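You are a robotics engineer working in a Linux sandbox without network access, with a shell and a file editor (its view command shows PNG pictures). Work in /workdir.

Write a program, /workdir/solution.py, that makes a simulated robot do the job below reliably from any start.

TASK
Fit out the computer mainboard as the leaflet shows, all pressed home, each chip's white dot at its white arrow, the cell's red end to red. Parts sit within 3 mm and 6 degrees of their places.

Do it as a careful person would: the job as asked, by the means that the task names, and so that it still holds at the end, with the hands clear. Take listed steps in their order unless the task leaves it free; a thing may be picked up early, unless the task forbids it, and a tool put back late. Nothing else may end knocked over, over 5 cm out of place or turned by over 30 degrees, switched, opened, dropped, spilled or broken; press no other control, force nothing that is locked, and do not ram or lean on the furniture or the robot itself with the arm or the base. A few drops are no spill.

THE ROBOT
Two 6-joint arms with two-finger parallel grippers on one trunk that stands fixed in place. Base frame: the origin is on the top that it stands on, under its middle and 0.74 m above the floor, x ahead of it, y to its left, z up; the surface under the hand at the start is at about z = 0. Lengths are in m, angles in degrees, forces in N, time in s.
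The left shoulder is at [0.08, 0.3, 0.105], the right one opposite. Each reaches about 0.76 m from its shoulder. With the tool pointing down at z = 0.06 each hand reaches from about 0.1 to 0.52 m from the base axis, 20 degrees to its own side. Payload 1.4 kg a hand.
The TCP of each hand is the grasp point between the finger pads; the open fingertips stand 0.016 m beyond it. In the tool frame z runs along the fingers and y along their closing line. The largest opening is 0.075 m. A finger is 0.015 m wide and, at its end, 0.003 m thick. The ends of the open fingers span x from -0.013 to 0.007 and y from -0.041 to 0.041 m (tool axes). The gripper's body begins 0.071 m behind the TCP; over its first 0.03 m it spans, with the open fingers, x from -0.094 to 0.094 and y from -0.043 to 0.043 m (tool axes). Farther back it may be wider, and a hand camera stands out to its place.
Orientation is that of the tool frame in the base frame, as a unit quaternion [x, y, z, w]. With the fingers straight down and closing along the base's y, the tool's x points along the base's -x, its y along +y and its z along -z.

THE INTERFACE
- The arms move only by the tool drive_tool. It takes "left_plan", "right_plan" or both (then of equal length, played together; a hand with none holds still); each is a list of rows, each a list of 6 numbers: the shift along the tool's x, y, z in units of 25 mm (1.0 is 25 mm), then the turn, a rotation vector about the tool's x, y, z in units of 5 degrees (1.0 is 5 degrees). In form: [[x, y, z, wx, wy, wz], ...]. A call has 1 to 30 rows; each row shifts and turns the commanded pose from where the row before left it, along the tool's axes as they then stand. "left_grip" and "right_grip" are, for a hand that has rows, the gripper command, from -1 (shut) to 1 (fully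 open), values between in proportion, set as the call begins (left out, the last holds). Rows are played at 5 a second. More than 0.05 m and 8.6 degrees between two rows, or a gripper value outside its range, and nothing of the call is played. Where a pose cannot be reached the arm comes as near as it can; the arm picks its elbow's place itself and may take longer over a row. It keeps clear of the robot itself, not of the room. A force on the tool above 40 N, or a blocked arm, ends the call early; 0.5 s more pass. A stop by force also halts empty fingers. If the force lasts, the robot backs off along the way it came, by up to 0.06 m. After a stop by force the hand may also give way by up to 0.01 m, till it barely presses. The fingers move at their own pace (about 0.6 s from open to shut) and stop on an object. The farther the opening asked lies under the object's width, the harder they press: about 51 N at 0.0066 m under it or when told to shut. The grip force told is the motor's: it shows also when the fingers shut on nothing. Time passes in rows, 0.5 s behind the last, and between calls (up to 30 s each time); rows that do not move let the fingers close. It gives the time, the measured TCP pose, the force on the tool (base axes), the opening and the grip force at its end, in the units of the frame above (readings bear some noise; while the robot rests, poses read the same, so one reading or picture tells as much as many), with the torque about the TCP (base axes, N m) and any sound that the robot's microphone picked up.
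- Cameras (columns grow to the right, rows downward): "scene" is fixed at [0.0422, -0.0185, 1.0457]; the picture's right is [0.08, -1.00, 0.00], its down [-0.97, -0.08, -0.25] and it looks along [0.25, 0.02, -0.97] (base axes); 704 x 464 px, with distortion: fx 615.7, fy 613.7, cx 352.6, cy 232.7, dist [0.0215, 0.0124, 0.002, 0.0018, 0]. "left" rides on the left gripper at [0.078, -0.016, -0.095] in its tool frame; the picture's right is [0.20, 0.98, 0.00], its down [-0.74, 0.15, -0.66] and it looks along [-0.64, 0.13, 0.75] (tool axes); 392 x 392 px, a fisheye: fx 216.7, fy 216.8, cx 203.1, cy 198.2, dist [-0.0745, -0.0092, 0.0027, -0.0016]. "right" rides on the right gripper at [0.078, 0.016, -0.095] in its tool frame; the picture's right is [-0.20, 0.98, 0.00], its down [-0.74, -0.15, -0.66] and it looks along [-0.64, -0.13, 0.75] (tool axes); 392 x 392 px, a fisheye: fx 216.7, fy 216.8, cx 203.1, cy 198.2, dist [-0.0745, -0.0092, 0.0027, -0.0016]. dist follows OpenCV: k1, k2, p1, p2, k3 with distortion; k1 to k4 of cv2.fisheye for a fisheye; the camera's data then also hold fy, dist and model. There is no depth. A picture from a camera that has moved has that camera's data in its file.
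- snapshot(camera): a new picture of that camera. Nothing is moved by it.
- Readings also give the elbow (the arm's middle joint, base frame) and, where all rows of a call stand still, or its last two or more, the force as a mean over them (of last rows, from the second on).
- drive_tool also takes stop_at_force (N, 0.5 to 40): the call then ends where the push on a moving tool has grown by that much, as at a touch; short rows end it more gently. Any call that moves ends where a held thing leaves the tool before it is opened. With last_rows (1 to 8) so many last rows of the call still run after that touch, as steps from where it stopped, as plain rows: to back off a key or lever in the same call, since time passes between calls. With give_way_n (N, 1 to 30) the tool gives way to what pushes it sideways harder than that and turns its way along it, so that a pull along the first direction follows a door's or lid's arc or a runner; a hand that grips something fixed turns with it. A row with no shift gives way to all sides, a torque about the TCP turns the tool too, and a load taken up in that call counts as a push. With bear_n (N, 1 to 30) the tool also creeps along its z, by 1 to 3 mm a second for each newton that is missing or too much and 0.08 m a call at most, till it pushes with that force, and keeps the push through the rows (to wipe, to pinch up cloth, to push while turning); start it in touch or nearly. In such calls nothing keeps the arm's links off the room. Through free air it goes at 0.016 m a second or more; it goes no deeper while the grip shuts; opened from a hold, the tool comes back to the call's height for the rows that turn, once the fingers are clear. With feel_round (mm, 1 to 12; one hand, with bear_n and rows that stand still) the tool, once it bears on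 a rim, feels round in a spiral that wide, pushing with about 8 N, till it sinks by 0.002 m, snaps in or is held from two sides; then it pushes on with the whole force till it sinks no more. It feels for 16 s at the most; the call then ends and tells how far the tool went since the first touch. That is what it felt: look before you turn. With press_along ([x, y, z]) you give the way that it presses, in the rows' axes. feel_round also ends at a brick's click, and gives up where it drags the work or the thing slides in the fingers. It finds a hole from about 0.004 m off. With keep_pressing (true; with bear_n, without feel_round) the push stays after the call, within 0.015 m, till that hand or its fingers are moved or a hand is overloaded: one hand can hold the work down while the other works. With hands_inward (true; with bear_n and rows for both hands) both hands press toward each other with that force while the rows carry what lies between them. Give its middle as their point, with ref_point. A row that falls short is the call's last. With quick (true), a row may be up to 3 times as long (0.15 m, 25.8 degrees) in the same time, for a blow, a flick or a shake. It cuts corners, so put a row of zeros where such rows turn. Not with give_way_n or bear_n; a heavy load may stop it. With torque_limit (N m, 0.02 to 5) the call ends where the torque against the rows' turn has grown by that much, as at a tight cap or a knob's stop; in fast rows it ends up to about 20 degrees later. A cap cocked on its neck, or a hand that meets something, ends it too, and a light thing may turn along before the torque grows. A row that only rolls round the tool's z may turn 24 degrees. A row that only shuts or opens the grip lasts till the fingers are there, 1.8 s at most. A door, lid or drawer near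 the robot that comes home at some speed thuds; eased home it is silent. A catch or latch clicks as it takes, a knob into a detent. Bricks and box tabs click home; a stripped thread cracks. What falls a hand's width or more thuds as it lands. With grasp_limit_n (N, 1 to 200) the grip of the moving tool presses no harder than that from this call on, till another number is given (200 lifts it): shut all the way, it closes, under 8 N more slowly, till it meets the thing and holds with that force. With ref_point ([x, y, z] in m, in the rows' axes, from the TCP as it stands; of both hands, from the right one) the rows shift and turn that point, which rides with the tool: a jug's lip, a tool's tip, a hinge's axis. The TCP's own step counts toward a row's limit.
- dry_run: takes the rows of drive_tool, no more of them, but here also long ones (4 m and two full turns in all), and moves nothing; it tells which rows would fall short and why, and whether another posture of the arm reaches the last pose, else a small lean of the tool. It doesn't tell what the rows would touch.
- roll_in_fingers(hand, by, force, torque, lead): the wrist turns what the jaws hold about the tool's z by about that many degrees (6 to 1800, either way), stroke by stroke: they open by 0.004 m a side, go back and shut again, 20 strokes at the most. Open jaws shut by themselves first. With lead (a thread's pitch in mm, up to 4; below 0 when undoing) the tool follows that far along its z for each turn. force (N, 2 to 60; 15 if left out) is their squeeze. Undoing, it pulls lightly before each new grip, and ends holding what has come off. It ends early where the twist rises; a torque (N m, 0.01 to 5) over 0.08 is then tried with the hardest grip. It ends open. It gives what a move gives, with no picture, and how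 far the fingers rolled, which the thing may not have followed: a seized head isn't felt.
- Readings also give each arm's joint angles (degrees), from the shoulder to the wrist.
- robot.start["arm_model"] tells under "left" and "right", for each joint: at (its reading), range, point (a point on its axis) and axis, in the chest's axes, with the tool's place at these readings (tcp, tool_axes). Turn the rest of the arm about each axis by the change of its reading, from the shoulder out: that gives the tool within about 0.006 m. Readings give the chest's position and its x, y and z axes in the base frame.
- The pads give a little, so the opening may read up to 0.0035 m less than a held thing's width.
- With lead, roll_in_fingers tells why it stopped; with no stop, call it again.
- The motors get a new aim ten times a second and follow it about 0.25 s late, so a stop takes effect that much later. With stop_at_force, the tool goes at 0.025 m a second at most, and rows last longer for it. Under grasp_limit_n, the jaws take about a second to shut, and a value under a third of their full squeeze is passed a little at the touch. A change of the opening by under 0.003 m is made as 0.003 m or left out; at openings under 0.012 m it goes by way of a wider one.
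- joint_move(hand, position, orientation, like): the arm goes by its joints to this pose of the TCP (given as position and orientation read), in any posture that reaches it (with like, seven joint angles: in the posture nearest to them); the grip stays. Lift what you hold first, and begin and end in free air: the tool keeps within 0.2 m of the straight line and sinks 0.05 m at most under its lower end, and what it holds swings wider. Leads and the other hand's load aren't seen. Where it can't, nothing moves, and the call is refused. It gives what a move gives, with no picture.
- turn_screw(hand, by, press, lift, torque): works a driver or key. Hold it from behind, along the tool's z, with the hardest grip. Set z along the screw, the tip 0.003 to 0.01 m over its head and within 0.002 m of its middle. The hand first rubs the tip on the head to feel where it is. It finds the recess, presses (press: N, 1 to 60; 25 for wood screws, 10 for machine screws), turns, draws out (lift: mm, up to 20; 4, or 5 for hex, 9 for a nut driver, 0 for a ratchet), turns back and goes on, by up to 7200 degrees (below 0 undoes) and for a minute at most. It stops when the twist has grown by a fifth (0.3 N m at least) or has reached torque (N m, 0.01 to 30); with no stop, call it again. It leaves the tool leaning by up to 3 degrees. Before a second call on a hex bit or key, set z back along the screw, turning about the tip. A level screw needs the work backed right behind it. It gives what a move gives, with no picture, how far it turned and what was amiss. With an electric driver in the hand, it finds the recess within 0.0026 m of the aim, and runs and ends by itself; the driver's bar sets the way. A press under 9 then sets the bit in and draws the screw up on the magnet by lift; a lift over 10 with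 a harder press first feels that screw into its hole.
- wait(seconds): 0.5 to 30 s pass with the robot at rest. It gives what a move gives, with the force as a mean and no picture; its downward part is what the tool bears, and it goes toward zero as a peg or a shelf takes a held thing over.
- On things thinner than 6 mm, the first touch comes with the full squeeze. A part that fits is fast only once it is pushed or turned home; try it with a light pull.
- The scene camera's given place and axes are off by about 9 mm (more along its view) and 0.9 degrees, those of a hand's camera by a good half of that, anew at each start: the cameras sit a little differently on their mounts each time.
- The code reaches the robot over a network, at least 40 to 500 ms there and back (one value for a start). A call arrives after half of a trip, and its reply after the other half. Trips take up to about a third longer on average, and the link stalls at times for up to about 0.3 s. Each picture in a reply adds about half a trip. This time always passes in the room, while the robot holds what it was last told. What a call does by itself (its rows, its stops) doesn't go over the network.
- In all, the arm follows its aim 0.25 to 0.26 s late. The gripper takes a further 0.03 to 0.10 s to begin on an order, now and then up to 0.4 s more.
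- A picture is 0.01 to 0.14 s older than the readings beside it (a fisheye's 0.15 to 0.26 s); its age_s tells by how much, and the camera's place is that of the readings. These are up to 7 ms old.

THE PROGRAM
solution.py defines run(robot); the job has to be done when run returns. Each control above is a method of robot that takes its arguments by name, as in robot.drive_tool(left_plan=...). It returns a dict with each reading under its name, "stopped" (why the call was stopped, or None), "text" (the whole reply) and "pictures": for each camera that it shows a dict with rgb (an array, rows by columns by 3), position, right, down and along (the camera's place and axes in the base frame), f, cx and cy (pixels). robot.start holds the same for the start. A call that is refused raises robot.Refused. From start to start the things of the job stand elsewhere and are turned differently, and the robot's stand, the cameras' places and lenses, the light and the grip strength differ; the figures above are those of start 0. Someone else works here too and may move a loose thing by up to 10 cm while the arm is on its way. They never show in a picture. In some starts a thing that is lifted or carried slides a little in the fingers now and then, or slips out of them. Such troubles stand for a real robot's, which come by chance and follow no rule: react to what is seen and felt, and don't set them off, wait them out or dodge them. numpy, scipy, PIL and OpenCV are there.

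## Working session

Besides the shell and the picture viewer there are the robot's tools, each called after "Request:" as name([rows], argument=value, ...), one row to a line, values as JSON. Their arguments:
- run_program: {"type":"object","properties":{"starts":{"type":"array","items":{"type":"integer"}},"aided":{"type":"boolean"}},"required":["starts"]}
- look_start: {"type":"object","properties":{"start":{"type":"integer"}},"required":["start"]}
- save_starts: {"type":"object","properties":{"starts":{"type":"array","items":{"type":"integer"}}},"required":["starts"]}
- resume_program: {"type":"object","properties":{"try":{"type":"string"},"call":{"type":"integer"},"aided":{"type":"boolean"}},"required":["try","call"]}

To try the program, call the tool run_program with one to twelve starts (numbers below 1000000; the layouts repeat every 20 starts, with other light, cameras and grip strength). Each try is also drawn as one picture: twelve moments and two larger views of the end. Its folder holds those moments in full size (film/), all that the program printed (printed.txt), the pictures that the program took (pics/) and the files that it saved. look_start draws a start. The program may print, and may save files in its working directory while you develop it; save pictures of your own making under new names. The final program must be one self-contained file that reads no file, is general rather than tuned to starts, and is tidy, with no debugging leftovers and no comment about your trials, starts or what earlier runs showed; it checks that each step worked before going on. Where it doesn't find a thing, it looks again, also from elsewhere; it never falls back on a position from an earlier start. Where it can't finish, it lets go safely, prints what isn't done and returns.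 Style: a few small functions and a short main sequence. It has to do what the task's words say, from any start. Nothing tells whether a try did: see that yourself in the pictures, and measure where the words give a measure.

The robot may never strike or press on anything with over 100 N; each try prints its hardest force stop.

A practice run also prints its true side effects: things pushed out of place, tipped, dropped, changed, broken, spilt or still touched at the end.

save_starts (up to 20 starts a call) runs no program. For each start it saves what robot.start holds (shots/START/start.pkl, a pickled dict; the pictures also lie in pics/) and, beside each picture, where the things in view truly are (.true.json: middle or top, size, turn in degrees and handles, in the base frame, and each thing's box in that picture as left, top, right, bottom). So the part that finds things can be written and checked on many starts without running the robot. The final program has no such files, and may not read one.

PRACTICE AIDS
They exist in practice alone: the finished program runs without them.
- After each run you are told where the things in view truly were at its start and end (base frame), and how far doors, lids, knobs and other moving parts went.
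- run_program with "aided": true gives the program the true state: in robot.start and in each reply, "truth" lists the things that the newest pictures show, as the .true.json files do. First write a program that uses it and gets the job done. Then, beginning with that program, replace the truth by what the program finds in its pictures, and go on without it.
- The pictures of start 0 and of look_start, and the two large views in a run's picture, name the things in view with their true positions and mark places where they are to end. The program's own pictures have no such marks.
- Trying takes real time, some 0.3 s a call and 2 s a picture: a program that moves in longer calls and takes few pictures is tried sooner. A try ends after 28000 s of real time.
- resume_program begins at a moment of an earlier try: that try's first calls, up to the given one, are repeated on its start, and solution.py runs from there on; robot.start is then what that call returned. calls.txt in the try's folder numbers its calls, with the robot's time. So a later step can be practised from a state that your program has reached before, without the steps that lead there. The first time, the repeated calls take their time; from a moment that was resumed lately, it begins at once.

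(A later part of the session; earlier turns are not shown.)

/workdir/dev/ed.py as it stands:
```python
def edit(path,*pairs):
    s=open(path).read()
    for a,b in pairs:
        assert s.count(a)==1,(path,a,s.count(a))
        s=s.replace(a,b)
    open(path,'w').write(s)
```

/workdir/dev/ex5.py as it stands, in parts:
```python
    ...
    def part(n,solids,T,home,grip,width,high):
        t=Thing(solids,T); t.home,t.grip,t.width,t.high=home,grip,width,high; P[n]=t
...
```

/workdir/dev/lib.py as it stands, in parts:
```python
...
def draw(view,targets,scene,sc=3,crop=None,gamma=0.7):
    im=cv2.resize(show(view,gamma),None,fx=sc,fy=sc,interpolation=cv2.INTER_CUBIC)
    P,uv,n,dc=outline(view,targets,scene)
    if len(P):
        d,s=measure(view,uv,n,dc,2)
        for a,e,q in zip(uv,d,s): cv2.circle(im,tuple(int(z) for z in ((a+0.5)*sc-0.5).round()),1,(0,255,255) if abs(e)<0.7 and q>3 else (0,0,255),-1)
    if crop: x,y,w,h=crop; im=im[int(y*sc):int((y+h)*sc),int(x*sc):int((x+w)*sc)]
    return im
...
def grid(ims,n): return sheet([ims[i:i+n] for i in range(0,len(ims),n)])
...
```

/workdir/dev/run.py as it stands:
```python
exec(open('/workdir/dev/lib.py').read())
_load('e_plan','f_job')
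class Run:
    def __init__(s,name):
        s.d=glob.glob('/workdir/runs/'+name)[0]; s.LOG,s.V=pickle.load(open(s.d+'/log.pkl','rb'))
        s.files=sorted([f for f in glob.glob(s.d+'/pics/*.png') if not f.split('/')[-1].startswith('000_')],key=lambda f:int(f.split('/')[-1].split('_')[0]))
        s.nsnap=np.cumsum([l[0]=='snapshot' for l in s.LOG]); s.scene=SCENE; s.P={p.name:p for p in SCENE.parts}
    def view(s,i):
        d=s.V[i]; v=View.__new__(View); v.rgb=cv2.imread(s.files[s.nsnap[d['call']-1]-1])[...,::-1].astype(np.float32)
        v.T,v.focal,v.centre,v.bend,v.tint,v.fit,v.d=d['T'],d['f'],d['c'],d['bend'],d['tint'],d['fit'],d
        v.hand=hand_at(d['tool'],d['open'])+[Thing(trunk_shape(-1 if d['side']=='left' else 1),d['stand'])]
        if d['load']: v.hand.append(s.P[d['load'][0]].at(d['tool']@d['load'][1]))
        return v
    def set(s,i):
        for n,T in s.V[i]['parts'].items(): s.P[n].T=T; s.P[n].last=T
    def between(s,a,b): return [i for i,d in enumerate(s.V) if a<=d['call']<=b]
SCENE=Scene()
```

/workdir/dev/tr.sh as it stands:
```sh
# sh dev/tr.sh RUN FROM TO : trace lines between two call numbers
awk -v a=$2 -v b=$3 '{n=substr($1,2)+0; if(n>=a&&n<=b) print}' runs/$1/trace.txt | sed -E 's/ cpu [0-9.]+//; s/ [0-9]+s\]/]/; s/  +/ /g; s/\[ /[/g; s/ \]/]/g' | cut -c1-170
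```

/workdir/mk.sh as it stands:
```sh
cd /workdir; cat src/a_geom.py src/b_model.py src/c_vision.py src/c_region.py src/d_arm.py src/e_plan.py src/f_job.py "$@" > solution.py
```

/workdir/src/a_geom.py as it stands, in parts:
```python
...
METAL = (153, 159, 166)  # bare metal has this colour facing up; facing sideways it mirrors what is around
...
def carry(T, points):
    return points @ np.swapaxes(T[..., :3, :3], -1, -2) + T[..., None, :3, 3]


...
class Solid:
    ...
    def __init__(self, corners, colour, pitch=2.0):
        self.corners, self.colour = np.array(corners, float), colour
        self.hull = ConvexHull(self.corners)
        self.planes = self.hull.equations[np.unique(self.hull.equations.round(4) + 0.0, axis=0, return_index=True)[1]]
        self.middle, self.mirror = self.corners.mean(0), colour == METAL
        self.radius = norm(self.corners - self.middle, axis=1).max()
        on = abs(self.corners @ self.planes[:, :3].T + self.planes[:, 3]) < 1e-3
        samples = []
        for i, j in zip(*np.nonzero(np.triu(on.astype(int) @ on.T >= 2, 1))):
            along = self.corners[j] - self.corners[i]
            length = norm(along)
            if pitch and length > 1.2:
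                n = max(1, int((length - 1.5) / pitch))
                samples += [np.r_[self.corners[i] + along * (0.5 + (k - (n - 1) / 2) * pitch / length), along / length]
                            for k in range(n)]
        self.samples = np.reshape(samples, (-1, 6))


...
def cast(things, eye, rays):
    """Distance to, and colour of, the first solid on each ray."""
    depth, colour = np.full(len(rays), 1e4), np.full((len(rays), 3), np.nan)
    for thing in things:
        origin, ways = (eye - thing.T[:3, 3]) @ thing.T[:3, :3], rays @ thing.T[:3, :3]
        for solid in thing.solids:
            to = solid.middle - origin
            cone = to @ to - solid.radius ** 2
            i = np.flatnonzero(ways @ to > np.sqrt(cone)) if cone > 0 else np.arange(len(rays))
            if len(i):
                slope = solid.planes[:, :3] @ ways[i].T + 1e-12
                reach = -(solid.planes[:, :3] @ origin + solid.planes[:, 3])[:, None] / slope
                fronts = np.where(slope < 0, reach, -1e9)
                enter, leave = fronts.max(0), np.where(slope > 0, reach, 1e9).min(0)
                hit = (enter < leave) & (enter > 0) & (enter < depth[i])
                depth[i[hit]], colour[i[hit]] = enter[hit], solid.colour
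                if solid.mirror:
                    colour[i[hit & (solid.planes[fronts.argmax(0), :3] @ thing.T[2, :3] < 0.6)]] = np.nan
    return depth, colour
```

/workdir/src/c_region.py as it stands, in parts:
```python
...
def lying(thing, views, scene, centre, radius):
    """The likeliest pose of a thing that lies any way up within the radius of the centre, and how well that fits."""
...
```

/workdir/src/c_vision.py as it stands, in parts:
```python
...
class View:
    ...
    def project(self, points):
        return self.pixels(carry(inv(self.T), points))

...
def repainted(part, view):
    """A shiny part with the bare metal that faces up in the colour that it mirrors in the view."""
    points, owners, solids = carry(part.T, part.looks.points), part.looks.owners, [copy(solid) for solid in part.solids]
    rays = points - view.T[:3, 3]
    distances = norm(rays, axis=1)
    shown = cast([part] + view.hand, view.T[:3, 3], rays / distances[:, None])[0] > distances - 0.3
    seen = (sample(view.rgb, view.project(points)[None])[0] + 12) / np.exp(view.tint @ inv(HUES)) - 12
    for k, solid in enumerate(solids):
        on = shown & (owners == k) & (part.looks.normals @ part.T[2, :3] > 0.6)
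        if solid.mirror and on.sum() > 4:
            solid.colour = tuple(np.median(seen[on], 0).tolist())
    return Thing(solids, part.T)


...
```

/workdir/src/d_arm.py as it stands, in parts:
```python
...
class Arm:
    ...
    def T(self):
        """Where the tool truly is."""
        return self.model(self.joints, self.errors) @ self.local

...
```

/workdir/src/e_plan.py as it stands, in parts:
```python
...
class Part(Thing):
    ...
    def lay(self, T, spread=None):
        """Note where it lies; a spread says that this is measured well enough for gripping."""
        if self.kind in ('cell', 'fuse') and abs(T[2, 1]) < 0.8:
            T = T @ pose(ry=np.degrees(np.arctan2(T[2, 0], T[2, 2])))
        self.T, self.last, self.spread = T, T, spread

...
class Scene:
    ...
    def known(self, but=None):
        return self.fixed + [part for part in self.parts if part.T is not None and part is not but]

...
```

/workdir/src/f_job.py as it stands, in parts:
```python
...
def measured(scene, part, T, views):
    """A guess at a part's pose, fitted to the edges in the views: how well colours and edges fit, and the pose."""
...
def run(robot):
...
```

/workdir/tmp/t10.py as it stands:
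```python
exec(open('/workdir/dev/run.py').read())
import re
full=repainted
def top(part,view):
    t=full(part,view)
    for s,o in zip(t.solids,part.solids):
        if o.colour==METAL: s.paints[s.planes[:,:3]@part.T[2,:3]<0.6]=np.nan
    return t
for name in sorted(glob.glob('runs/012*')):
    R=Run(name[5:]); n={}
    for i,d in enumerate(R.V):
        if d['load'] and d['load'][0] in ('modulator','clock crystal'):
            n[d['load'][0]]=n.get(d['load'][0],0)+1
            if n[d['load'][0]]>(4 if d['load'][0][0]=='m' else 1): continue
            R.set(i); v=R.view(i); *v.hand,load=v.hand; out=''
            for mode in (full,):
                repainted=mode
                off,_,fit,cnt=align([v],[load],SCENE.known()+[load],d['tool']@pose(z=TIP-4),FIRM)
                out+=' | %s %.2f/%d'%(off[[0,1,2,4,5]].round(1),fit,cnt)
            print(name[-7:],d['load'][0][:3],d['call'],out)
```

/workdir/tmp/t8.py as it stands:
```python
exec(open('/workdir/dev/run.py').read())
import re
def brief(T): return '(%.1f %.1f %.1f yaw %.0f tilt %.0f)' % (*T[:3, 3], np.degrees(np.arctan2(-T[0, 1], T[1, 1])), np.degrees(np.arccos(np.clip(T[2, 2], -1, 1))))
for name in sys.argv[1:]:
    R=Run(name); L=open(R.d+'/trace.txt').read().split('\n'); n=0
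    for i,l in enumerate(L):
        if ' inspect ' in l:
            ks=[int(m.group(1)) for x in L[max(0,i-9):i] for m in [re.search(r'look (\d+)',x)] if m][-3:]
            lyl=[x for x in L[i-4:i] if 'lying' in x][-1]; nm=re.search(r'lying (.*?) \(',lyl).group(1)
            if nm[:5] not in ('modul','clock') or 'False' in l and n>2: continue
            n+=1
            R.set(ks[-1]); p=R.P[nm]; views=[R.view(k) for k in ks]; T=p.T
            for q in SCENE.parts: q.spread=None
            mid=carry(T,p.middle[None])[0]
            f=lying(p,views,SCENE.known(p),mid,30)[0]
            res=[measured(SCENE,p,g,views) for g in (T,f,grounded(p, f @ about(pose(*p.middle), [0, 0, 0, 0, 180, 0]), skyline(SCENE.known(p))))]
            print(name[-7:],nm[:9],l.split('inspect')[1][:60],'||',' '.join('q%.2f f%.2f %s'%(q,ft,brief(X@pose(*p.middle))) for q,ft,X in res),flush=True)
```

Request:
run_program(starts=[6,8,10,11,15,16,17,19], aided=true)

```text
start 6: the program ran to its end; ended at 884 s after 613 calls; force stops 0; side effects: none; picture: runs/013_start6/film.png
truly, at the start (base frame, m): processor chip middle [0.393, 0.258, 0.024], turned -90.0 degrees; video chip middle [0.323, 0.346, 0.024], turned -90.0 degrees; clock crystal middle [0.253, 0.346, 0.024], turned -90.0 degrees; red-spot program chip middle [0.323, 0.258, 0.024], turned -90.0 degrees; blue-spot program chip middle [0.393, 0.346, 0.024], turned -90.0 degrees; sound chip middle [0.463, 0.258, 0.024], turned -90.0 degrees; port chip middle [0.463, 0.346, 0.024], turned -90.0 degrees; port chip middle [0.253, 0.258, 0.024], turned 90.0 degrees; clock cell middle [0.477, -0.209, 0.027], turned -90.0 degrees; ceramic fuse middle [0.482, -0.294, 0.026], turned -90.0 degrees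; modulator can middle [0.503, -0.356, 0.013], turned 5.0 degrees; memory module middle [0.243, -0.229, 0.024], turned -90.0 degrees; memory module middle [0.282, -0.229, 0.024], turned -90.0 degrees; memory module middle [0.321, -0.229, 0.024], turned -90.0 degrees; memory module middle [0.36, -0.229, 0.024], turned -90.0 degrees; heat sink middle [0.288, -0.34, 0.02], turned 153.0 degrees
truly, at the end (base frame, m): processor chip middle [0.411, 0.134, 0.033], turned -90.0 degrees; video chip middle [0.411, 0.056, 0.033], turned -90.0 degrees; clock crystal middle [0.411, -0.004, 0.033], turned -90.0 degrees; red-spot program chip middle [0.363, 0.142, 0.033], turned -90.0 degrees; blue-spot program chip middle [0.363, 0.082, 0.033], turned -90.0 degrees; sound chip middle [0.363, 0.022, 0.033], turned -90.0 degrees; port chip middle [0.315, 0.134, 0.033], turned -90.0 degrees; port chip middle [0.315, 0.056, 0.033], turned -90.0 degrees; clock cell middle [0.415, -0.042, 0.039], turned -90.0 degrees; ceramic fuse middle [0.313, 0.003, 0.038], turned -91.0 degrees; modulator can middle [0.421, -0.093, 0.041], turned -90.0 degrees; memory module middle [0.362, -0.069, 0.039], turned -90.0 degrees; memory module middle [0.34, -0.069, 0.039], turned -90.0 degrees; memory module middle [0.296, -0.068, 0.039], turned -90.0 degrees; memory module middle [0.318, -0.069, 0.039], turned -90.0 degrees; heat sink middle [0.411, 0.056, 0.043], turned -90.0 degrees
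clock crystal top press 148
letters chip top press 223
right port chip top press 290
All parts are fitted.
calls 613 looks 116 time 884 cpu 48 dry 45

start 8: the program ran to its end; ended at 1066 s after 669 calls; force stops 0; side effects: none; picture: runs/013_start8/film.png
truly, at the start (base frame, m): processor chip middle [0.393, 0.258, 0.024], turned -90.0 degrees; video chip middle [0.323, 0.346, 0.024], turned -90.0 degrees; clock crystal middle [0.253, 0.346, 0.024], turned -90.0 degrees; red-spot program chip middle [0.323, 0.258, 0.024], turned -90.0 degrees; blue-spot program chip middle [0.393, 0.346, 0.024], turned -90.0 degrees; sound chip middle [0.463, 0.258, 0.024], turned -90.0 degrees; port chip middle [0.463, 0.346, 0.024], turned -90.0 degrees; port chip middle [0.253, 0.258, 0.024], turned 90.0 degrees; clock cell middle [0.477, -0.209, 0.027], turned -90.0 degrees; ceramic fuse middle [0.482, -0.294, 0.026], turned -90.0 degrees; modulator can middle [0.404, -0.275, 0.027], turned -81.0 degrees; memory module middle [0.243, -0.229, 0.024], turned -90.0 degrees; memory module middle [0.282, -0.229, 0.024], turned -90.0 degrees; memory module middle [0.321, -0.229, 0.024], turned -90.0 degrees; memory module middle [0.36, -0.229, 0.024], turned -90.0 degrees; heat sink middle [0.282, -0.36, 0.01], turned 10.0 degrees
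truly, at the end (base frame, m): processor chip middle [0.411, 0.134, 0.033], turned -90.0 degrees; video chip middle [0.411, 0.056, 0.033], turned -90.0 degrees; clock crystal middle [0.411, -0.004, 0.033], turned -91.0 degrees; blue-spot program chip middle [0.363, 0.082, 0.033], turned -90.0 degrees; sound chip middle [0.363, 0.022, 0.033], turned -91.0 degrees; port chip middle [0.315, 0.056, 0.033], turned -91.0 degrees; port chip middle [0.315, 0.134, 0.033], turned -90.0 degrees; clock cell middle [0.415, -0.042, 0.038], turned -90.0 degrees; ceramic fuse middle [0.313, 0.003, 0.038], turned -91.0 degrees; modulator can middle [0.421, -0.093, 0.041], turned -91.0 degrees; memory module middle [0.318, -0.069, 0.039], turned -90.0 degrees; memory module middle [0.362, -0.069, 0.039], turned -90.0 degrees; memory module middle [0.34, -0.069, 0.039], turned -90.0 degrees; memory module middle [0.296, -0.069, 0.039], turned -90.0 degrees; heat sink middle [0.411, 0.056, 0.043], turned 90.0 degrees; monitor plug middle [0.351, 0.503, 0.006], turned -90.0 degrees
clock crystal top press 153
All parts are fitted.
calls 669 looks 113 time 1066 cpu 45 dry 49

start 10: the program ran to its end; ended at 881 s after 595 calls; force stops 0; side effects: none; picture: runs/013_start10/film.png
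truly, at the start (base frame, m): processor chip middle [0.393, 0.308, 0.024], turned -90.0 degrees; video chip middle [0.323, 0.396, 0.024], turned -90.0 degrees; clock crystal middle [0.253, 0.396, 0.024], turned -90.0 degrees; red-spot program chip middle [0.323, 0.308, 0.024], turned -90.0 degrees; blue-spot program chip middle [0.393, 0.396, 0.024], turned -90.0 degrees; sound chip middle [0.463, 0.308, 0.024], turned -90.0 degrees; port chip middle [0.463, 0.396, 0.024], turned -90.0 degrees; port chip middle [0.253, 0.308, 0.024], turned 90.0 degrees; clock cell middle [0.477, -0.159, 0.027], turned -90.0 degrees; ceramic fuse middle [0.482, -0.244, 0.026], turned -90.0 degrees; modulator can middle [0.393, -0.272, 0.024], turned 90.0 degrees; memory module middle [0.243, -0.179, 0.024], turned -90.0 degrees; memory module middle [0.282, -0.179, 0.024], turned -90.0 degrees; memory module middle [0.321, -0.179, 0.024], turned -90.0 degrees; memory module middle [0.36, -0.179, 0.024], turned -90.0 degrees; heat sink middle [0.194, -0.148, 0.009], turned 99.0 degrees
truly, at the end (base frame, m): processor chip middle [0.411, 0.184, 0.033], turned -89.0 degrees; video chip middle [0.411, 0.106, 0.033], turned -89.0 degrees; clock crystal middle [0.411, 0.046, 0.033], turned -89.0 degrees; red-spot program chip middle [0.363, 0.192, 0.033], turned -89.0 degrees; blue-spot program chip middle [0.363, 0.132, 0.033], turned -89.0 degrees; sound chip middle [0.363, 0.072, 0.033], turned -89.0 degrees; port chip middle [0.315, 0.106, 0.033], turned -90.0 degrees; port chip middle [0.315, 0.184, 0.033], turned -89.0 degrees; clock cell middle [0.415, 0.008, 0.039], turned -90.0 degrees; ceramic fuse middle [0.313, 0.053, 0.038], turned -90.0 degrees; modulator can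 middle [0.421, -0.043, 0.041], turned -90.0 degrees; memory module middle [0.296, -0.019, 0.039], turned -90.0 degrees; memory module middle [0.34, -0.019, 0.039], turned -90.0 degrees; memory module middle [0.318, -0.019, 0.039], turned -90.0 degrees; memory module middle [0.362, -0.019, 0.039], turned -90.0 degrees; heat sink middle [0.411, 0.106, 0.043], turned -89.0 degrees
All parts are fitted.
calls 595 looks 99 time 880 cpu 38 dry 45

start 11: the program ran to its end; ended at 993 s after 614 calls; force stops 0; side effects: none; picture: runs/013_start11/film.png
truly, at the start (base frame, m): processor chip middle [0.393, 0.258, 0.024], turned -90.0 degrees; video chip middle [0.323, 0.346, 0.024], turned -90.0 degrees; clock crystal middle [0.253, 0.346, 0.024], turned -90.0 degrees; red-spot program chip middle [0.323, 0.258, 0.024], turned -90.0 degrees; blue-spot program chip middle [0.393, 0.346, 0.024], turned -90.0 degrees; sound chip middle [0.463, 0.258, 0.024], turned -90.0 degrees; port chip middle [0.463, 0.346, 0.024], turned -90.0 degrees; port chip middle [0.253, 0.258, 0.024], turned 90.0 degrees; clock cell middle [0.477, -0.209, 0.027], turned -90.0 degrees; ceramic fuse middle [0.482, -0.294, 0.026], turned -90.0 degrees; modulator can middle [0.528, -0.253, 0.017], turned 157.0 degrees; memory module middle [0.243, -0.229, 0.024], turned -90.0 degrees; memory module middle [0.282, -0.229, 0.024], turned -90.0 degrees; memory module middle [0.321, -0.229, 0.024], turned -90.0 degrees; memory module middle [0.36, -0.229, 0.024], turned -90.0 degrees; heat sink middle [0.33, -0.318, 0.023], turned 46.0 degrees
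truly, at the end (base frame, m): processor chip middle [0.411, 0.134, 0.033], turned -90.0 degrees; video chip middle [0.411, 0.056, 0.033], turned -90.0 degrees; clock crystal middle [0.411, -0.004, 0.033], turned -90.0 degrees; red-spot program chip middle [0.363, 0.142, 0.033], turned -90.0 degrees; blue-spot program chip middle [0.363, 0.082, 0.033], turned -90.0 degrees; sound chip middle [0.363, 0.022, 0.033], turned -90.0 degrees; port chip middle [0.315, 0.134, 0.033], turned -90.0 degrees; port chip middle [0.315, 0.056, 0.033], turned -90.0 degrees; clock cell middle [0.415, -0.042, 0.038], turned -90.0 degrees; ceramic fuse middle [0.313, 0.003, 0.038], turned -91.0 degrees; modulator can middle [0.421, -0.093, 0.041], turned -90.0 degrees; memory module middle [0.34, -0.069, 0.039], turned -90.0 degrees; memory module middle [0.362, -0.069, 0.039], turned -90.0 degrees; memory module middle [0.318, -0.069, 0.039], turned -90.0 degrees; memory module middle [0.296, -0.069, 0.039], turned -90.0 degrees; heat sink middle [0.411, 0.056, 0.043], turned 89.0 degrees
modulator: out of the right arm's reach [514]
All parts are fitted.
calls 614 looks 107 time 992 cpu 44 dry 47

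start 15: the program ran to its end; ended at 801 s after 620 calls; force stops 0; side effects: none; picture: runs/013_start15/film.png
truly, at the start (base frame, m): processor chip middle [0.393, 0.258, 0.024], turned -90.0 degrees; video chip middle [0.323, 0.346, 0.024], turned -90.0 degrees; clock crystal middle [0.253, 0.346, 0.024], turned -90.0 degrees; red-spot program chip middle [0.323, 0.258, 0.024], turned -90.0 degrees; blue-spot program chip middle [0.393, 0.346, 0.024], turned -90.0 degrees; sound chip middle [0.463, 0.258, 0.024], turned -90.0 degrees; port chip middle [0.463, 0.346, 0.024], turned -90.0 degrees; port chip middle [0.253, 0.258, 0.024], turned 90.0 degrees; clock cell middle [0.477, -0.209, 0.027], turned -90.0 degrees; ceramic fuse middle [0.482, -0.294, 0.026], turned -90.0 degrees; modulator can middle [0.337, -0.373, 0.009], turned 116.0 degrees; memory module middle [0.243, -0.229, 0.024], turned -90.0 degrees; memory module middle [0.282, -0.229, 0.024], turned -90.0 degrees; memory module middle [0.321, -0.229, 0.024], turned -90.0 degrees; memory module middle [0.36, -0.229, 0.024], turned -90.0 degrees; heat sink middle [0.532, -0.248, 0.009], turned -102.0 degrees
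truly, at the end (base frame, m): processor chip middle [0.411, 0.134, 0.033], turned -90.0 degrees; video chip middle [0.411, 0.056, 0.033], turned -90.0 degrees; clock crystal middle [0.411, -0.004, 0.033], turned -91.0 degrees; red-spot program chip middle [0.363, 0.142, 0.033], turned -90.0 degrees; blue-spot program chip middle [0.363, 0.082, 0.033], turned -90.0 degrees; sound chip middle [0.363, 0.022, 0.033], turned -91.0 degrees; port chip middle [0.315, 0.134, 0.033], turned -91.0 degrees; port chip middle [0.315, 0.056, 0.033], turned -90.0 degrees; clock cell middle [0.415, -0.042, 0.038], turned -90.0 degrees; ceramic fuse middle [0.313, 0.003, 0.038], turned -90.0 degrees; modulator can middle [0.421, -0.093, 0.041], turned -90.0 degrees; memory module middle [0.362, -0.069, 0.039], turned -90.0 degrees; memory module middle [0.34, -0.069, 0.039], turned -90.0 degrees; memory module middle [0.318, -0.069, 0.039], turned -90.0 degrees; memory module middle [0.296, -0.069, 0.039], turned -90.0 degrees; heat sink middle [0.411, 0.056, 0.043], turned -89.0 degrees
video chip top press 106
All parts are fitted.
calls 620 looks 104 time 801 cpu 45 dry 50

start 16: the program ran to its end; ended at 1023 s after 582 calls; force stops 0; side effects: none; picture: runs/013_start16/film.png
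truly, at the start (base frame, m): processor chip middle [0.393, 0.258, 0.024], turned -90.0 degrees; video chip middle [0.323, 0.346, 0.024], turned -90.0 degrees; clock crystal middle [0.253, 0.346, 0.024], turned -90.0 degrees; red-spot program chip middle [0.323, 0.258, 0.024], turned -90.0 degrees; blue-spot program chip middle [0.393, 0.346, 0.024], turned -90.0 degrees; sound chip middle [0.463, 0.258, 0.024], turned -90.0 degrees; port chip middle [0.463, 0.346, 0.024], turned -90.0 degrees; port chip middle [0.253, 0.258, 0.024], turned 90.0 degrees; clock cell middle [0.477, -0.209, 0.027], turned -90.0 degrees; ceramic fuse middle [0.482, -0.294, 0.026], turned -90.0 degrees; modulator can middle [0.279, -0.323, 0.023], turned 123.0 degrees; memory module middle [0.243, -0.229, 0.024], turned -90.0 degrees; memory module middle [0.282, -0.229, 0.024], turned -90.0 degrees; memory module middle [0.321, -0.229, 0.024], turned -90.0 degrees; memory module middle [0.36, -0.229, 0.024], turned -90.0 degrees; heat sink middle [0.501, -0.353, 0.017], turned 61.0 degrees
truly, at the end (base frame, m): processor chip middle [0.411, 0.134, 0.033], turned -90.0 degrees; video chip middle [0.411, 0.056, 0.033], turned -90.0 degrees; clock crystal middle [0.411, -0.004, 0.033], turned -90.0 degrees; red-spot program chip middle [0.363, 0.142, 0.033], turned -90.0 degrees; blue-spot program chip middle [0.363, 0.082, 0.033], turned -90.0 degrees; sound chip middle [0.363, 0.022, 0.033], turned -90.0 degrees; port chip middle [0.315, 0.056, 0.033], turned -90.0 degrees; port chip middle [0.315, 0.134, 0.033], turned -90.0 degrees; clock cell middle [0.415, -0.042, 0.039], turned -90.0 degrees; ceramic fuse middle [0.313, 0.003, 0.038], turned -90.0 degrees; modulator can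 middle [0.421, -0.093, 0.041], turned -89.0 degrees; memory module middle [0.34, -0.069, 0.039], turned -90.0 degrees; memory module middle [0.362, -0.069, 0.039], turned -90.0 degrees; memory module middle [0.318, -0.069, 0.039], turned -90.0 degrees; memory module middle [0.296, -0.069, 0.039], turned -90.0 degrees; heat sink middle [0.411, 0.056, 0.043], turned -90.0 degrees
processor top press 69
All parts are fitted.
calls 582 looks 110 time 1022 cpu 46 dry 55

start 17: the program ran to its end; ended at 1621 s after 980 calls; force stops 0; side effects: none; picture: runs/013_start17/film.png
truly, at the start (base frame, m): processor chip middle [0.343, 0.258, 0.024], turned -90.0 degrees; video chip middle [0.273, 0.346, 0.024], turned -90.0 degrees; clock crystal middle [0.203, 0.346, 0.024], turned -90.0 degrees; red-spot program chip middle [0.273, 0.258, 0.024], turned -90.0 degrees; blue-spot program chip middle [0.343, 0.346, 0.024], turned -90.0 degrees; sound chip middle [0.413, 0.258, 0.024], turned -90.0 degrees; port chip middle [0.413, 0.346, 0.024], turned -90.0 degrees; port chip middle [0.203, 0.258, 0.024], turned 90.0 degrees; clock cell middle [0.427, -0.209, 0.027], turned -90.0 degrees; ceramic fuse middle [0.432, -0.294, 0.026], turned -90.0 degrees; modulator can middle [0.352, -0.363, 0.018], turned 2.0 degrees; memory module middle [0.193, -0.229, 0.024], turned -90.0 degrees; memory module middle [0.232, -0.229, 0.024], turned -90.0 degrees; memory module middle [0.271, -0.229, 0.024], turned -90.0 degrees; memory module middle [0.31, -0.229, 0.024], turned -90.0 degrees; heat sink middle [0.368, -0.209, 0.023], turned -90.0 degrees
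truly, at the end (base frame, m): processor chip middle [0.361, 0.134, 0.033], turned -90.0 degrees; clock crystal middle [0.361, -0.004, 0.033], turned -91.0 degrees; red-spot program chip middle [0.313, 0.142, 0.033], turned -90.0 degrees; blue-spot program chip middle [0.313, 0.082, 0.033], turned -91.0 degrees; sound chip middle [0.313, 0.022, 0.033], turned -90.0 degrees; port chip middle [0.265, 0.134, 0.033], turned -91.0 degrees; port chip middle [0.265, 0.056, 0.033], turned -90.0 degrees; clock cell middle [0.365, -0.042, 0.038], turned -90.0 degrees; ceramic fuse middle [0.263, 0.003, 0.038], turned -90.0 degrees; modulator can middle [0.371, -0.093, 0.041], turned -90.0 degrees; memory module middle [0.312, -0.068, 0.039], turned -90.0 degrees; memory module middle [0.29, -0.069, 0.039], turned -90.0 degrees; memory module middle [0.268, -0.068, 0.039], turned -90.0 degrees; memory module middle [0.246, -0.069, 0.039], turned -90.0 degrees; heat sink middle [0.361, 0.056, 0.043], turned 90.0 degrees; monitor plug middle [0.301, 0.503, 0.006], turned -90.0 degrees
video chip top press 118
modulator: the left arm was stopped (out of reach) [698]
modulator: it is nowhere to be seen [804]
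All parts are fitted.
calls 980 looks 212 time 1621 cpu 99 dry 121

start 19: the program ran to its end; ended at 1164 s after 737 calls; force stops 0; side effects: none; picture: runs/013_start19/film.png
truly, at the start (base frame, m): processor chip middle [0.393, 0.258, 0.024], turned -90.0 degrees; video chip middle [0.323, 0.346, 0.024], turned -90.0 degrees; clock crystal middle [0.253, 0.346, 0.024], turned -90.0 degrees; red-spot program chip middle [0.323, 0.258, 0.024], turned -90.0 degrees; blue-spot program chip middle [0.393, 0.346, 0.024], turned -90.0 degrees; sound chip middle [0.463, 0.258, 0.024], turned -90.0 degrees; port chip middle [0.463, 0.346, 0.024], turned -90.0 degrees; port chip middle [0.253, 0.258, 0.024], turned 90.0 degrees; clock cell middle [0.477, -0.209, 0.027], turned -90.0 degrees; ceramic fuse middle [0.482, -0.294, 0.026], turned -90.0 degrees; modulator can middle [0.364, -0.347, 0.021], turned -129.0 degrees; memory module middle [0.243, -0.229, 0.024], turned -90.0 degrees; memory module middle [0.282, -0.229, 0.024], turned -90.0 degrees; memory module middle [0.321, -0.229, 0.024], turned -90.0 degrees; memory module middle [0.36, -0.229, 0.024], turned -90.0 degrees; heat sink middle [0.458, -0.364, 0.016], turned 57.0 degrees
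truly, at the end (base frame, m): processor chip middle [0.411, 0.134, 0.033], turned -90.0 degrees; video chip middle [0.411, 0.056, 0.033], turned -90.0 degrees; clock crystal middle [0.411, -0.004, 0.033], turned -91.0 degrees; red-spot program chip middle [0.363, 0.142, 0.033], turned -90.0 degrees; blue-spot program chip middle [0.363, 0.082, 0.033], turned -90.0 degrees; sound chip middle [0.363, 0.022, 0.033], turned -90.0 degrees; port chip middle [0.315, 0.134, 0.033], turned -90.0 degrees; port chip middle [0.315, 0.056, 0.033], turned -90.0 degrees; clock cell middle [0.415, -0.042, 0.038], turned -90.0 degrees; ceramic fuse middle [0.313, 0.003, 0.038], turned -90.0 degrees; modulator can middle [0.421, -0.093, 0.041], turned -90.0 degrees; memory module middle [0.362, -0.069, 0.039], turned -90.0 degrees; memory module middle [0.34, -0.069, 0.039], turned -90.0 degrees; memory module middle [0.318, -0.069, 0.039], turned -90.0 degrees; memory module middle [0.296, -0.069, 0.039], turned -90.0 degrees; heat sink middle [0.411, 0.056, 0.043], turned 90.0 degrees
heat sink: the fingers missed it [650]
All parts are fitted.
calls 737 looks 130 time 1164 cpu 60 dry 48
```

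View /workdir/runs/013_start8/film.png

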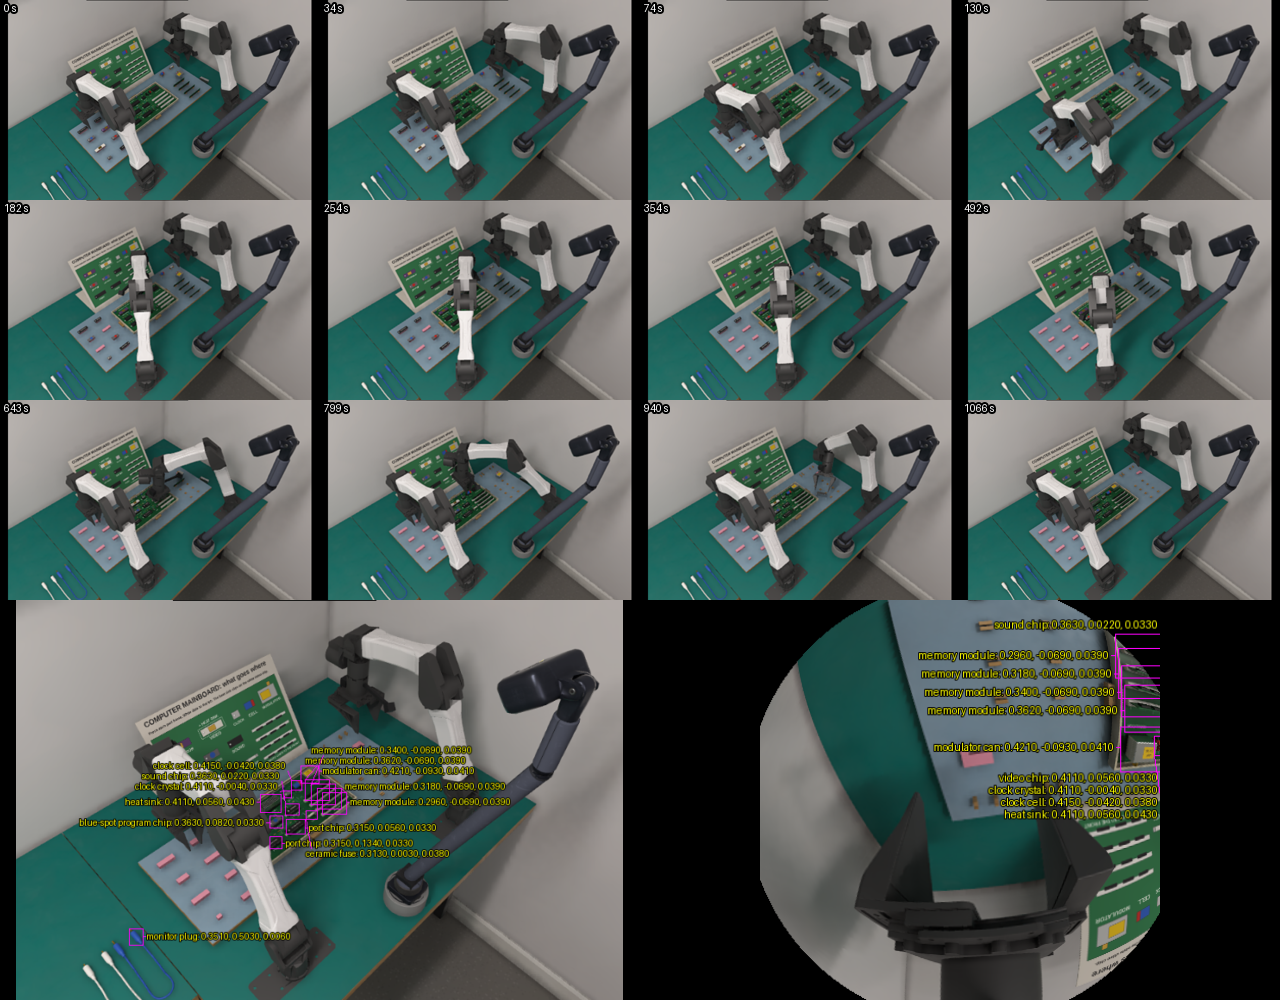

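```bash
cd /workdir && grep -n -E "=====|PLAN|inspect|lying|measured|TROUBLE|TEXT" runs/013_start17/trace.txt | awk -F'[][ ]' '$2>=560 && $2<=900' | sed -E 's/^[0-9]+://; s/ cpu [0-9.]+//; s/ [0-9]+s\]/]/; s/  +/ /g' | grep -v 'lying.* q -' | grep -v 'measured q -' | cut -c1-190 | head -70
```

```text
[570] TEXT heard: snap
[575] ===== modulator
[581] lying modulator (37.0 -389.9 18.8 yaw 91 tilt 89) q 0.45
[581] measured q 0.38 0.33/95 (38.2 -390.3 18.7 yaw 90 tilt 91)
[581] measured q 0.33 0.38/108 (38.6 -390.4 19.0 yaw 90 tilt 92)
[581] inspect True 0.23/48 (38.2 -390.3 18.7 yaw 90 tilt 91)
[581] PLAN modulator right from (38.1 -402.2 14.8 yaw 90 tilt 91) to (60.0 -196.1 27.8 yaw 90 tilt 90) w 43 slant 1/2 yaw -90 tip -9.4
[602] ===== modulator
[608] lying modulator (58.5 -180.0 33.7 yaw 94 tilt 96) q 0.35
[608] measured q 0.10 0.28/81 (60.0 -183.2 34.7 yaw 92 tilt 89)
[608] measured q 0.18 0.26/81 (59.7 -181.9 35.2 yaw 96 tilt 96)
[608] measured q 0.03 0.26/69 (59.3 -182.0 28.7 yaw 92 tilt 83)
[608] inspect False 0.26/69 
[610] lying modulator (58.3 -180.2 34.4 yaw 92 tilt 97) q 0.39
[616] lying modulator (59.1 -180.7 34.0 yaw 92 tilt 95) q 0.38
[616] measured q 0.19 0.23/71 (60.0 -181.7 34.9 yaw 94 tilt 96)
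[616] measured q 0.17 0.26/87 (60.3 -182.2 34.2 yaw 95 tilt 94)
[616] inspect False 0.25/71 
[618] lying modulator (57.5 -183.9 31.7 yaw 95 tilt 75) q 0.50
[624] lying modulator (58.8 -180.5 33.2 yaw 94 tilt 96) q 0.37
[624] measured q 0.16 0.22/60 (59.8 -182.2 34.6 yaw 97 tilt 95)
[624] measured q 0.04 0.29/78 (59.3 -182.6 28.9 yaw 91 tilt 83)
[624] inspect False 0.29/78 
[626] lying modulator (58.9 -180.8 32.2 yaw 92 tilt 90) q 0.55
[628] lying modulator (55.4 -178.0 38.3 yaw -59 tilt 134) q 0.49
[630] lying modulator (58.4 -181.4 31.9 yaw 91 tilt 87) q 0.41
[632] lying modulator (180.9 -492.1 11.6 yaw -63 tilt 34) q 0.30
[632] lying modulator (189.9 -501.1 900.8 yaw -122 tilt 29) q 0.00
[632] measured q 0.00 0.00/0 (180.9 -492.1 11.6 yaw -63 tilt 34)
[632] measured q 0.00 0.00/0 (189.9 -501.1 900.8 yaw -122 tilt 29)
[632] measured q 0.00 0.00/0 (189.9 -501.1 906.5 yaw -122 tilt 151)
[632] inspect False 0.00/0 
[635] lying modulator (138.7 -111.0 29.6 yaw -176 tilt 170) q 0.11
[638] lying modulator (-133.6 -282.3 38.4 yaw -101 tilt 98) q 0.30
[647] inspect False 0.00/0 
[650] lying modulator (-49.6 100.6 61.1 yaw 143 tilt 95) q 0.29
[656] inspect False 0.16/3 
[660] lying modulator (-199.3 -329.0 16.3 yaw 31 tilt 87) q 0.47
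[660] lying modulator (-190.3 -338.0 15.6 yaw -122 tilt 29) q 0.00
[660] measured q 0.00 0.00/0 (-199.3 -329.0 16.3 yaw 31 tilt 87)
[660] measured q 0.00 0.00/0 (-190.3 -338.0 15.6 yaw -122 tilt 29)
[660] measured q 0.00 0.00/0 (-190.3 -338.0 23.1 yaw -122 tilt 151)
[660] inspect False 0.00/0 
[662] lying modulator (-241.0 -215.0 12.2 yaw -30 tilt 1) q 0.00
[665] lying modulator (-208.6 -293.7 22.2 yaw 96 tilt 92) q 0.40
[677] lying modulator (-202.6 -309.3 13.6 yaw -132 tilt 50) q 0.47
[677] measured q 0.29 0.07/3 (-208.4 -293.2 22.3 yaw 104 tilt 92)
[677] measured q 0.46 0.05/3 (-202.6 -308.8 13.6 yaw -132 tilt 49)
[677] measured q 0.17 0.09/6 (-202.4 -309.2 22.5 yaw -132 tilt 130)
[677] inspect False 0.09/6 
[680] lying modulator (-69.5 -38.4 67.4 yaw 68 tilt 82) q 0.09
[682] lying modulator (148.0 104.0 287.4 yaw 49 tilt 92) q 0.00
[684] lying modulator (21.5 17.5 50.8 yaw 33 tilt 54) q 0.20
[686] lying modulator (-232.0 227.0 17.7 yaw -44 tilt 80) q 0.00
[688] lying modulator (166.0 223.0 293.0 yaw -77 tilt 99) q 0.00
[690] lying modulator (54.2 153.7 55.7 yaw -138 tilt 95) q 0.22
[693] lying modulator (-194.8 359.5 20.3 yaw -12 tilt 108) q 0.40
[698] TEXT left hand out of reach, approached as far as the arm can: row 2 (row 2: joint 4 at its end (1 is at the shoulder); short by 0.004 m and 0.0 degrees)
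[698] TROUBLE the left arm was stopped (out of reach)
[698] ===== modulator
[707] lying modulator (-237.0 353.9 15.6 yaw -85 tilt 64) q 0.70
[707] measured q 0.63 0.08/8 (-236.7 354.1 15.6 yaw -85 tilt 64)
[707] measured q 0.29 0.09/18 (-236.8 353.5 22.2 yaw -85 tilt 116)
[707] inspect False 0.09/18 
[710] lying modulator (-268.7 458.2 17.0 yaw 82 tilt 128) q 0.60
[710] lying modulator (-259.7 449.2 15.6 yaw -122 tilt 29) q 0.00
[710] measured q 0.00 0.00/0 (-268.7 458.2 17.0 yaw 82 tilt 128)
[710] measured q 0.00 0.00/0 (-259.7 449.2 15.6 yaw -122 tilt 29)
[710] measured q 0.00 0.00/0 (-259.7 449.2 23.1 yaw -122 tilt 151)
[710] inspect False 0.00/0 
```

```bash
cd /workdir && cat > tmp/t9.py <<'E'
exec(open('/workdir/dev/run.py').read())
import re
ims=[]
for name,a,b in (('013_start17',576,581),('013_start17',603,608),('012_start3',640,650)):
    R=Run(name); ks=R.between(a,b)[-3:]
    R.set(ks[-1]); p=R.P['modulator']; views=[R.view(k) for k in ks]
    for q in SCENE.parts: q.spread=None
    f=lying(p,views,SCENE.known(p),carry(p.T,p.middle[None])[0],30)[0]
    r=measured(SCENE,p,f,views); p.lay(r[2]); print(r[:2],carry(p.T,p.middle[None]))
    for v in views:
        c=v.project(carry(p.T,p.middle[None]))[0]; x,y=np.clip(c-45,0,300).astype(int)
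        ims.append(draw(v,[p],SCENE.known(),4,(x,y,90,90)))
cv2.imwrite('tmp/m.png',grid(ims,3))
E
python tmp/t9.py
```

```text
(np.float64(0.33335529580379014), np.float64(0.3776223776223776)) [[  38.57 -390.42   18.98]]
(np.float64(0.18235056742594838), np.float64(0.2571428571428571)) [[  59.7  -181.94   35.16]]
(np.float64(0.34939745088866625), np.float64(0.11762086513994911)) [[  43.13 -205.04   31.28]]
```

View /workdir/tmp/m.png

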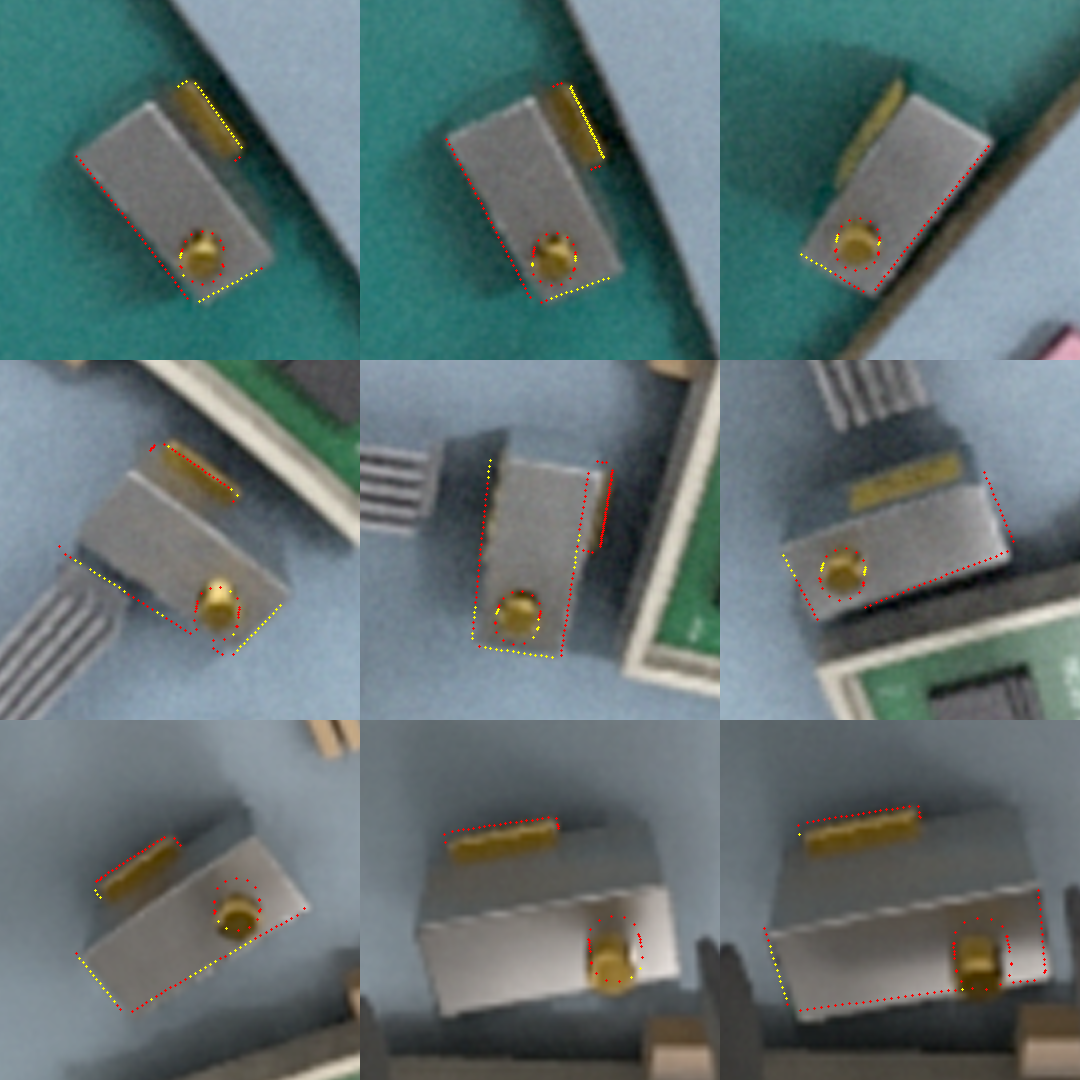

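```bash
cd /workdir && python - <<'E'
exec(open('dev/ed.py').read())
edit('src/a_geom.py',
('''        self.middle, self.mirror = self.corners.mean(0), colour == METAL
''','''        self.middle, self.mirror, self.side_colour = self.corners.mean(0), colour == METAL, np.nan
'''),
('''< 0.6)]] = np.nan
''','''< 0.6)]] = solid.side_colour
'''))
edit('src/c_vision.py',
('''        on = shown & (owners == k) & (part.looks.normals @ part.T[2, :3] > 0.6)
        if solid.mirror and on.sum() > 4:
            solid.colour = tuple(np.median(seen[on], 0).tolist())
''','''        for name, on in ('colour', up), ('side_colour', ~up):
            if solid.mirror and np.sum(on & shown & (owners == k)) > 4:
                setattr(solid, name, tuple(np.median(seen[on & shown & (owners == k)], 0).tolist()))
'''),
('''    for k, solid in enumerate(solids):
        for name''','''    up = part.looks.normals @ part.T[2, :3] > 0.6
    for k, solid in enumerate(solids):
        for name'''),
('''    """A shiny part with the bare metal that faces up in the colour that it mirrors in the view."""''','''    """A shiny part with its bare metal in the colours that it mirrors in the view."""'''))
E
sed -i "s/('012_start3',640,650)/('012_start3',640,647)/" tmp/t9.py; python tmp/t9.py
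(timeout 280 python tmp/t8.py 012_start0 012_start1 012_start2 012_start3 > tmp/p1.txt 2>&1 & timeout 280 python tmp/t8.py 012_start5 012_start13 > tmp/p2.txt 2>&1; wait); cat tmp/p1.txt tmp/p2.txt | sed 's/yaw //g; s/tilt //g' | cut -c1-150 | grep -v False| grep modul | head -24;  python tmp/t10.py | awk '{printf "%s:%s ", $2,$NF}'
```

```text
(np.float64(0.35605077861801154), np.float64(0.5255319148936171)) [[  39.26 -389.94   17.48]]
(np.float64(0.1937274784793932), np.float64(0.36009732360097324)) [[  59.42 -181.74   36.13]]
(np.float64(0.3529139386335038), np.float64(0.46153846153846156)) [[  42.85 -204.85   31.8 ]]
_start0 modulator  True 0.68/132 (35.6 -377.8 15.1 -92 65) || q-0.40 f0.09 (32.6 -368.5 23.9 -89 18) q0.46 f0.79 (35.6 -378.3 15.5 -94 62) q0.22 f0.47
_start0 modulator  True 0.90/312 (40.5 -388.1 15.4 -101 89) || q0.58 f0.78 (40.2 -387.9 16.2 -102 89) q0.59 f0.75 (40.3 -387.8 16.0 -102 89) q0.14 f0.
_start0 modulator  True 0.63/209 (42.3 -222.6 29.5 136 94) || q0.33 f0.59 (41.6 -221.5 31.4 133 91) q0.51 f0.64 (42.3 -221.2 30.4 135 91) q0.18 f0.37 
_start0 modulator  True 0.55/535 (33.7 -198.6 23.4 110 16) || q0.62 f0.76 (34.0 -198.7 23.1 110 17) q0.63 f0.80 (34.0 -198.1 22.3 110 15) q-0.25 f0.32
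_start1 modulator  True 0.52/549 (29.8 -342.8 26.3 73 2) || q0.57 f0.53 (30.3 -343.4 26.2 75 4) q0.52 f0.56 (29.6 -342.1 27.4 75 7) q-0.27 f0.15 (30.5
_start2 modulator  True 0.65/687 (-73.3 -363.0 23.9 50 18) || q0.56 f0.68 (-72.7 -362.4 23.4 51 13) q0.55 f0.66 (-72.8 -362.6 23.4 51 14) q-0.23 f0.31
_start3 modulator  True 0.79/249 (87.7 -428.3 12.2 -41 179) || q0.50 f0.66 (87.7 -428.1 11.9 -42 178) q0.50 f0.65 (87.7 -428.1 11.9 -42 178) q-0.23 f0
_start3 modulator  True 0.50/228 (44.5 -203.7 31.4 -76 95) || q-0.32 f0.07 (40.0 -199.1 35.0 -77 114) q0.37 f0.47 (43.1 -204.7 30.8 -77 93) q-0.10 f0.
_start3 modulator  True 0.40/181 (70.4 -192.8 31.4 98 92) || q0.35 f0.54 (71.2 -192.8 32.7 99 92) q0.35 f0.53 (71.1 -192.8 32.6 99 92) q-0.18 f0.22 (6
_start3 modulator  True 0.78/825 (1.5 -326.6 23.7 77 18) || q-0.49 f0.16 (0.4 -333.1 26.4 79 12) q0.60 f0.51 (2.3 -325.7 22.5 77 14) q-0.31 f0.10 (1.0
_start5 modulator  True 0.72/820 (-5.4 -365.1 23.0 -152 11) || q0.61 f0.72 (-4.8 -364.7 23.1 -151 17) q0.58 f0.71 (-5.4 -365.1 23.0 -152 11) q-0.21 f0
start13 modulator  True 0.86/848 (-13.8 -384.1 16.7 38 22) || q0.61 f0.71 (-13.8 -384.1 16.3 38 20) q0.62 f0.71 (-13.8 -384.1 16.3 38 20) q-0.16 f0.18
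start13 modulator  True 0.50/536 (42.1 -206.5 23.9 -87 16) || q0.53 f0.50 (42.8 -208.7 22.7 -89 4) q0.61 f0.59 (42.8 -206.9 22.4 -87 17) q-0.31 f0.05 
clo:1.00/16 mod:0.84/181 mod:0.38/25 mod:0.97/270 mod:0.98/275 clo:0.81/17 mod:0.96/207 mod:0.97/209 clo:1.00/16 mod:0.28/75 mod:0.83/228 mod:0.72/196 mod:0.76/208 clo:1.00/21 mod:0.68/258 mod:0.96/209 mod:0.97/276 clo:0.62/16 mod:0.88/248 mod:0.82/175 clo:0.81/17 mod:0.75/124 mod:0.48/71 mod:0.86/301 mod:0.96/209 clo:0.00/0 mod:0.86/190 mod:0.86/188 clo:1.00/16 
```

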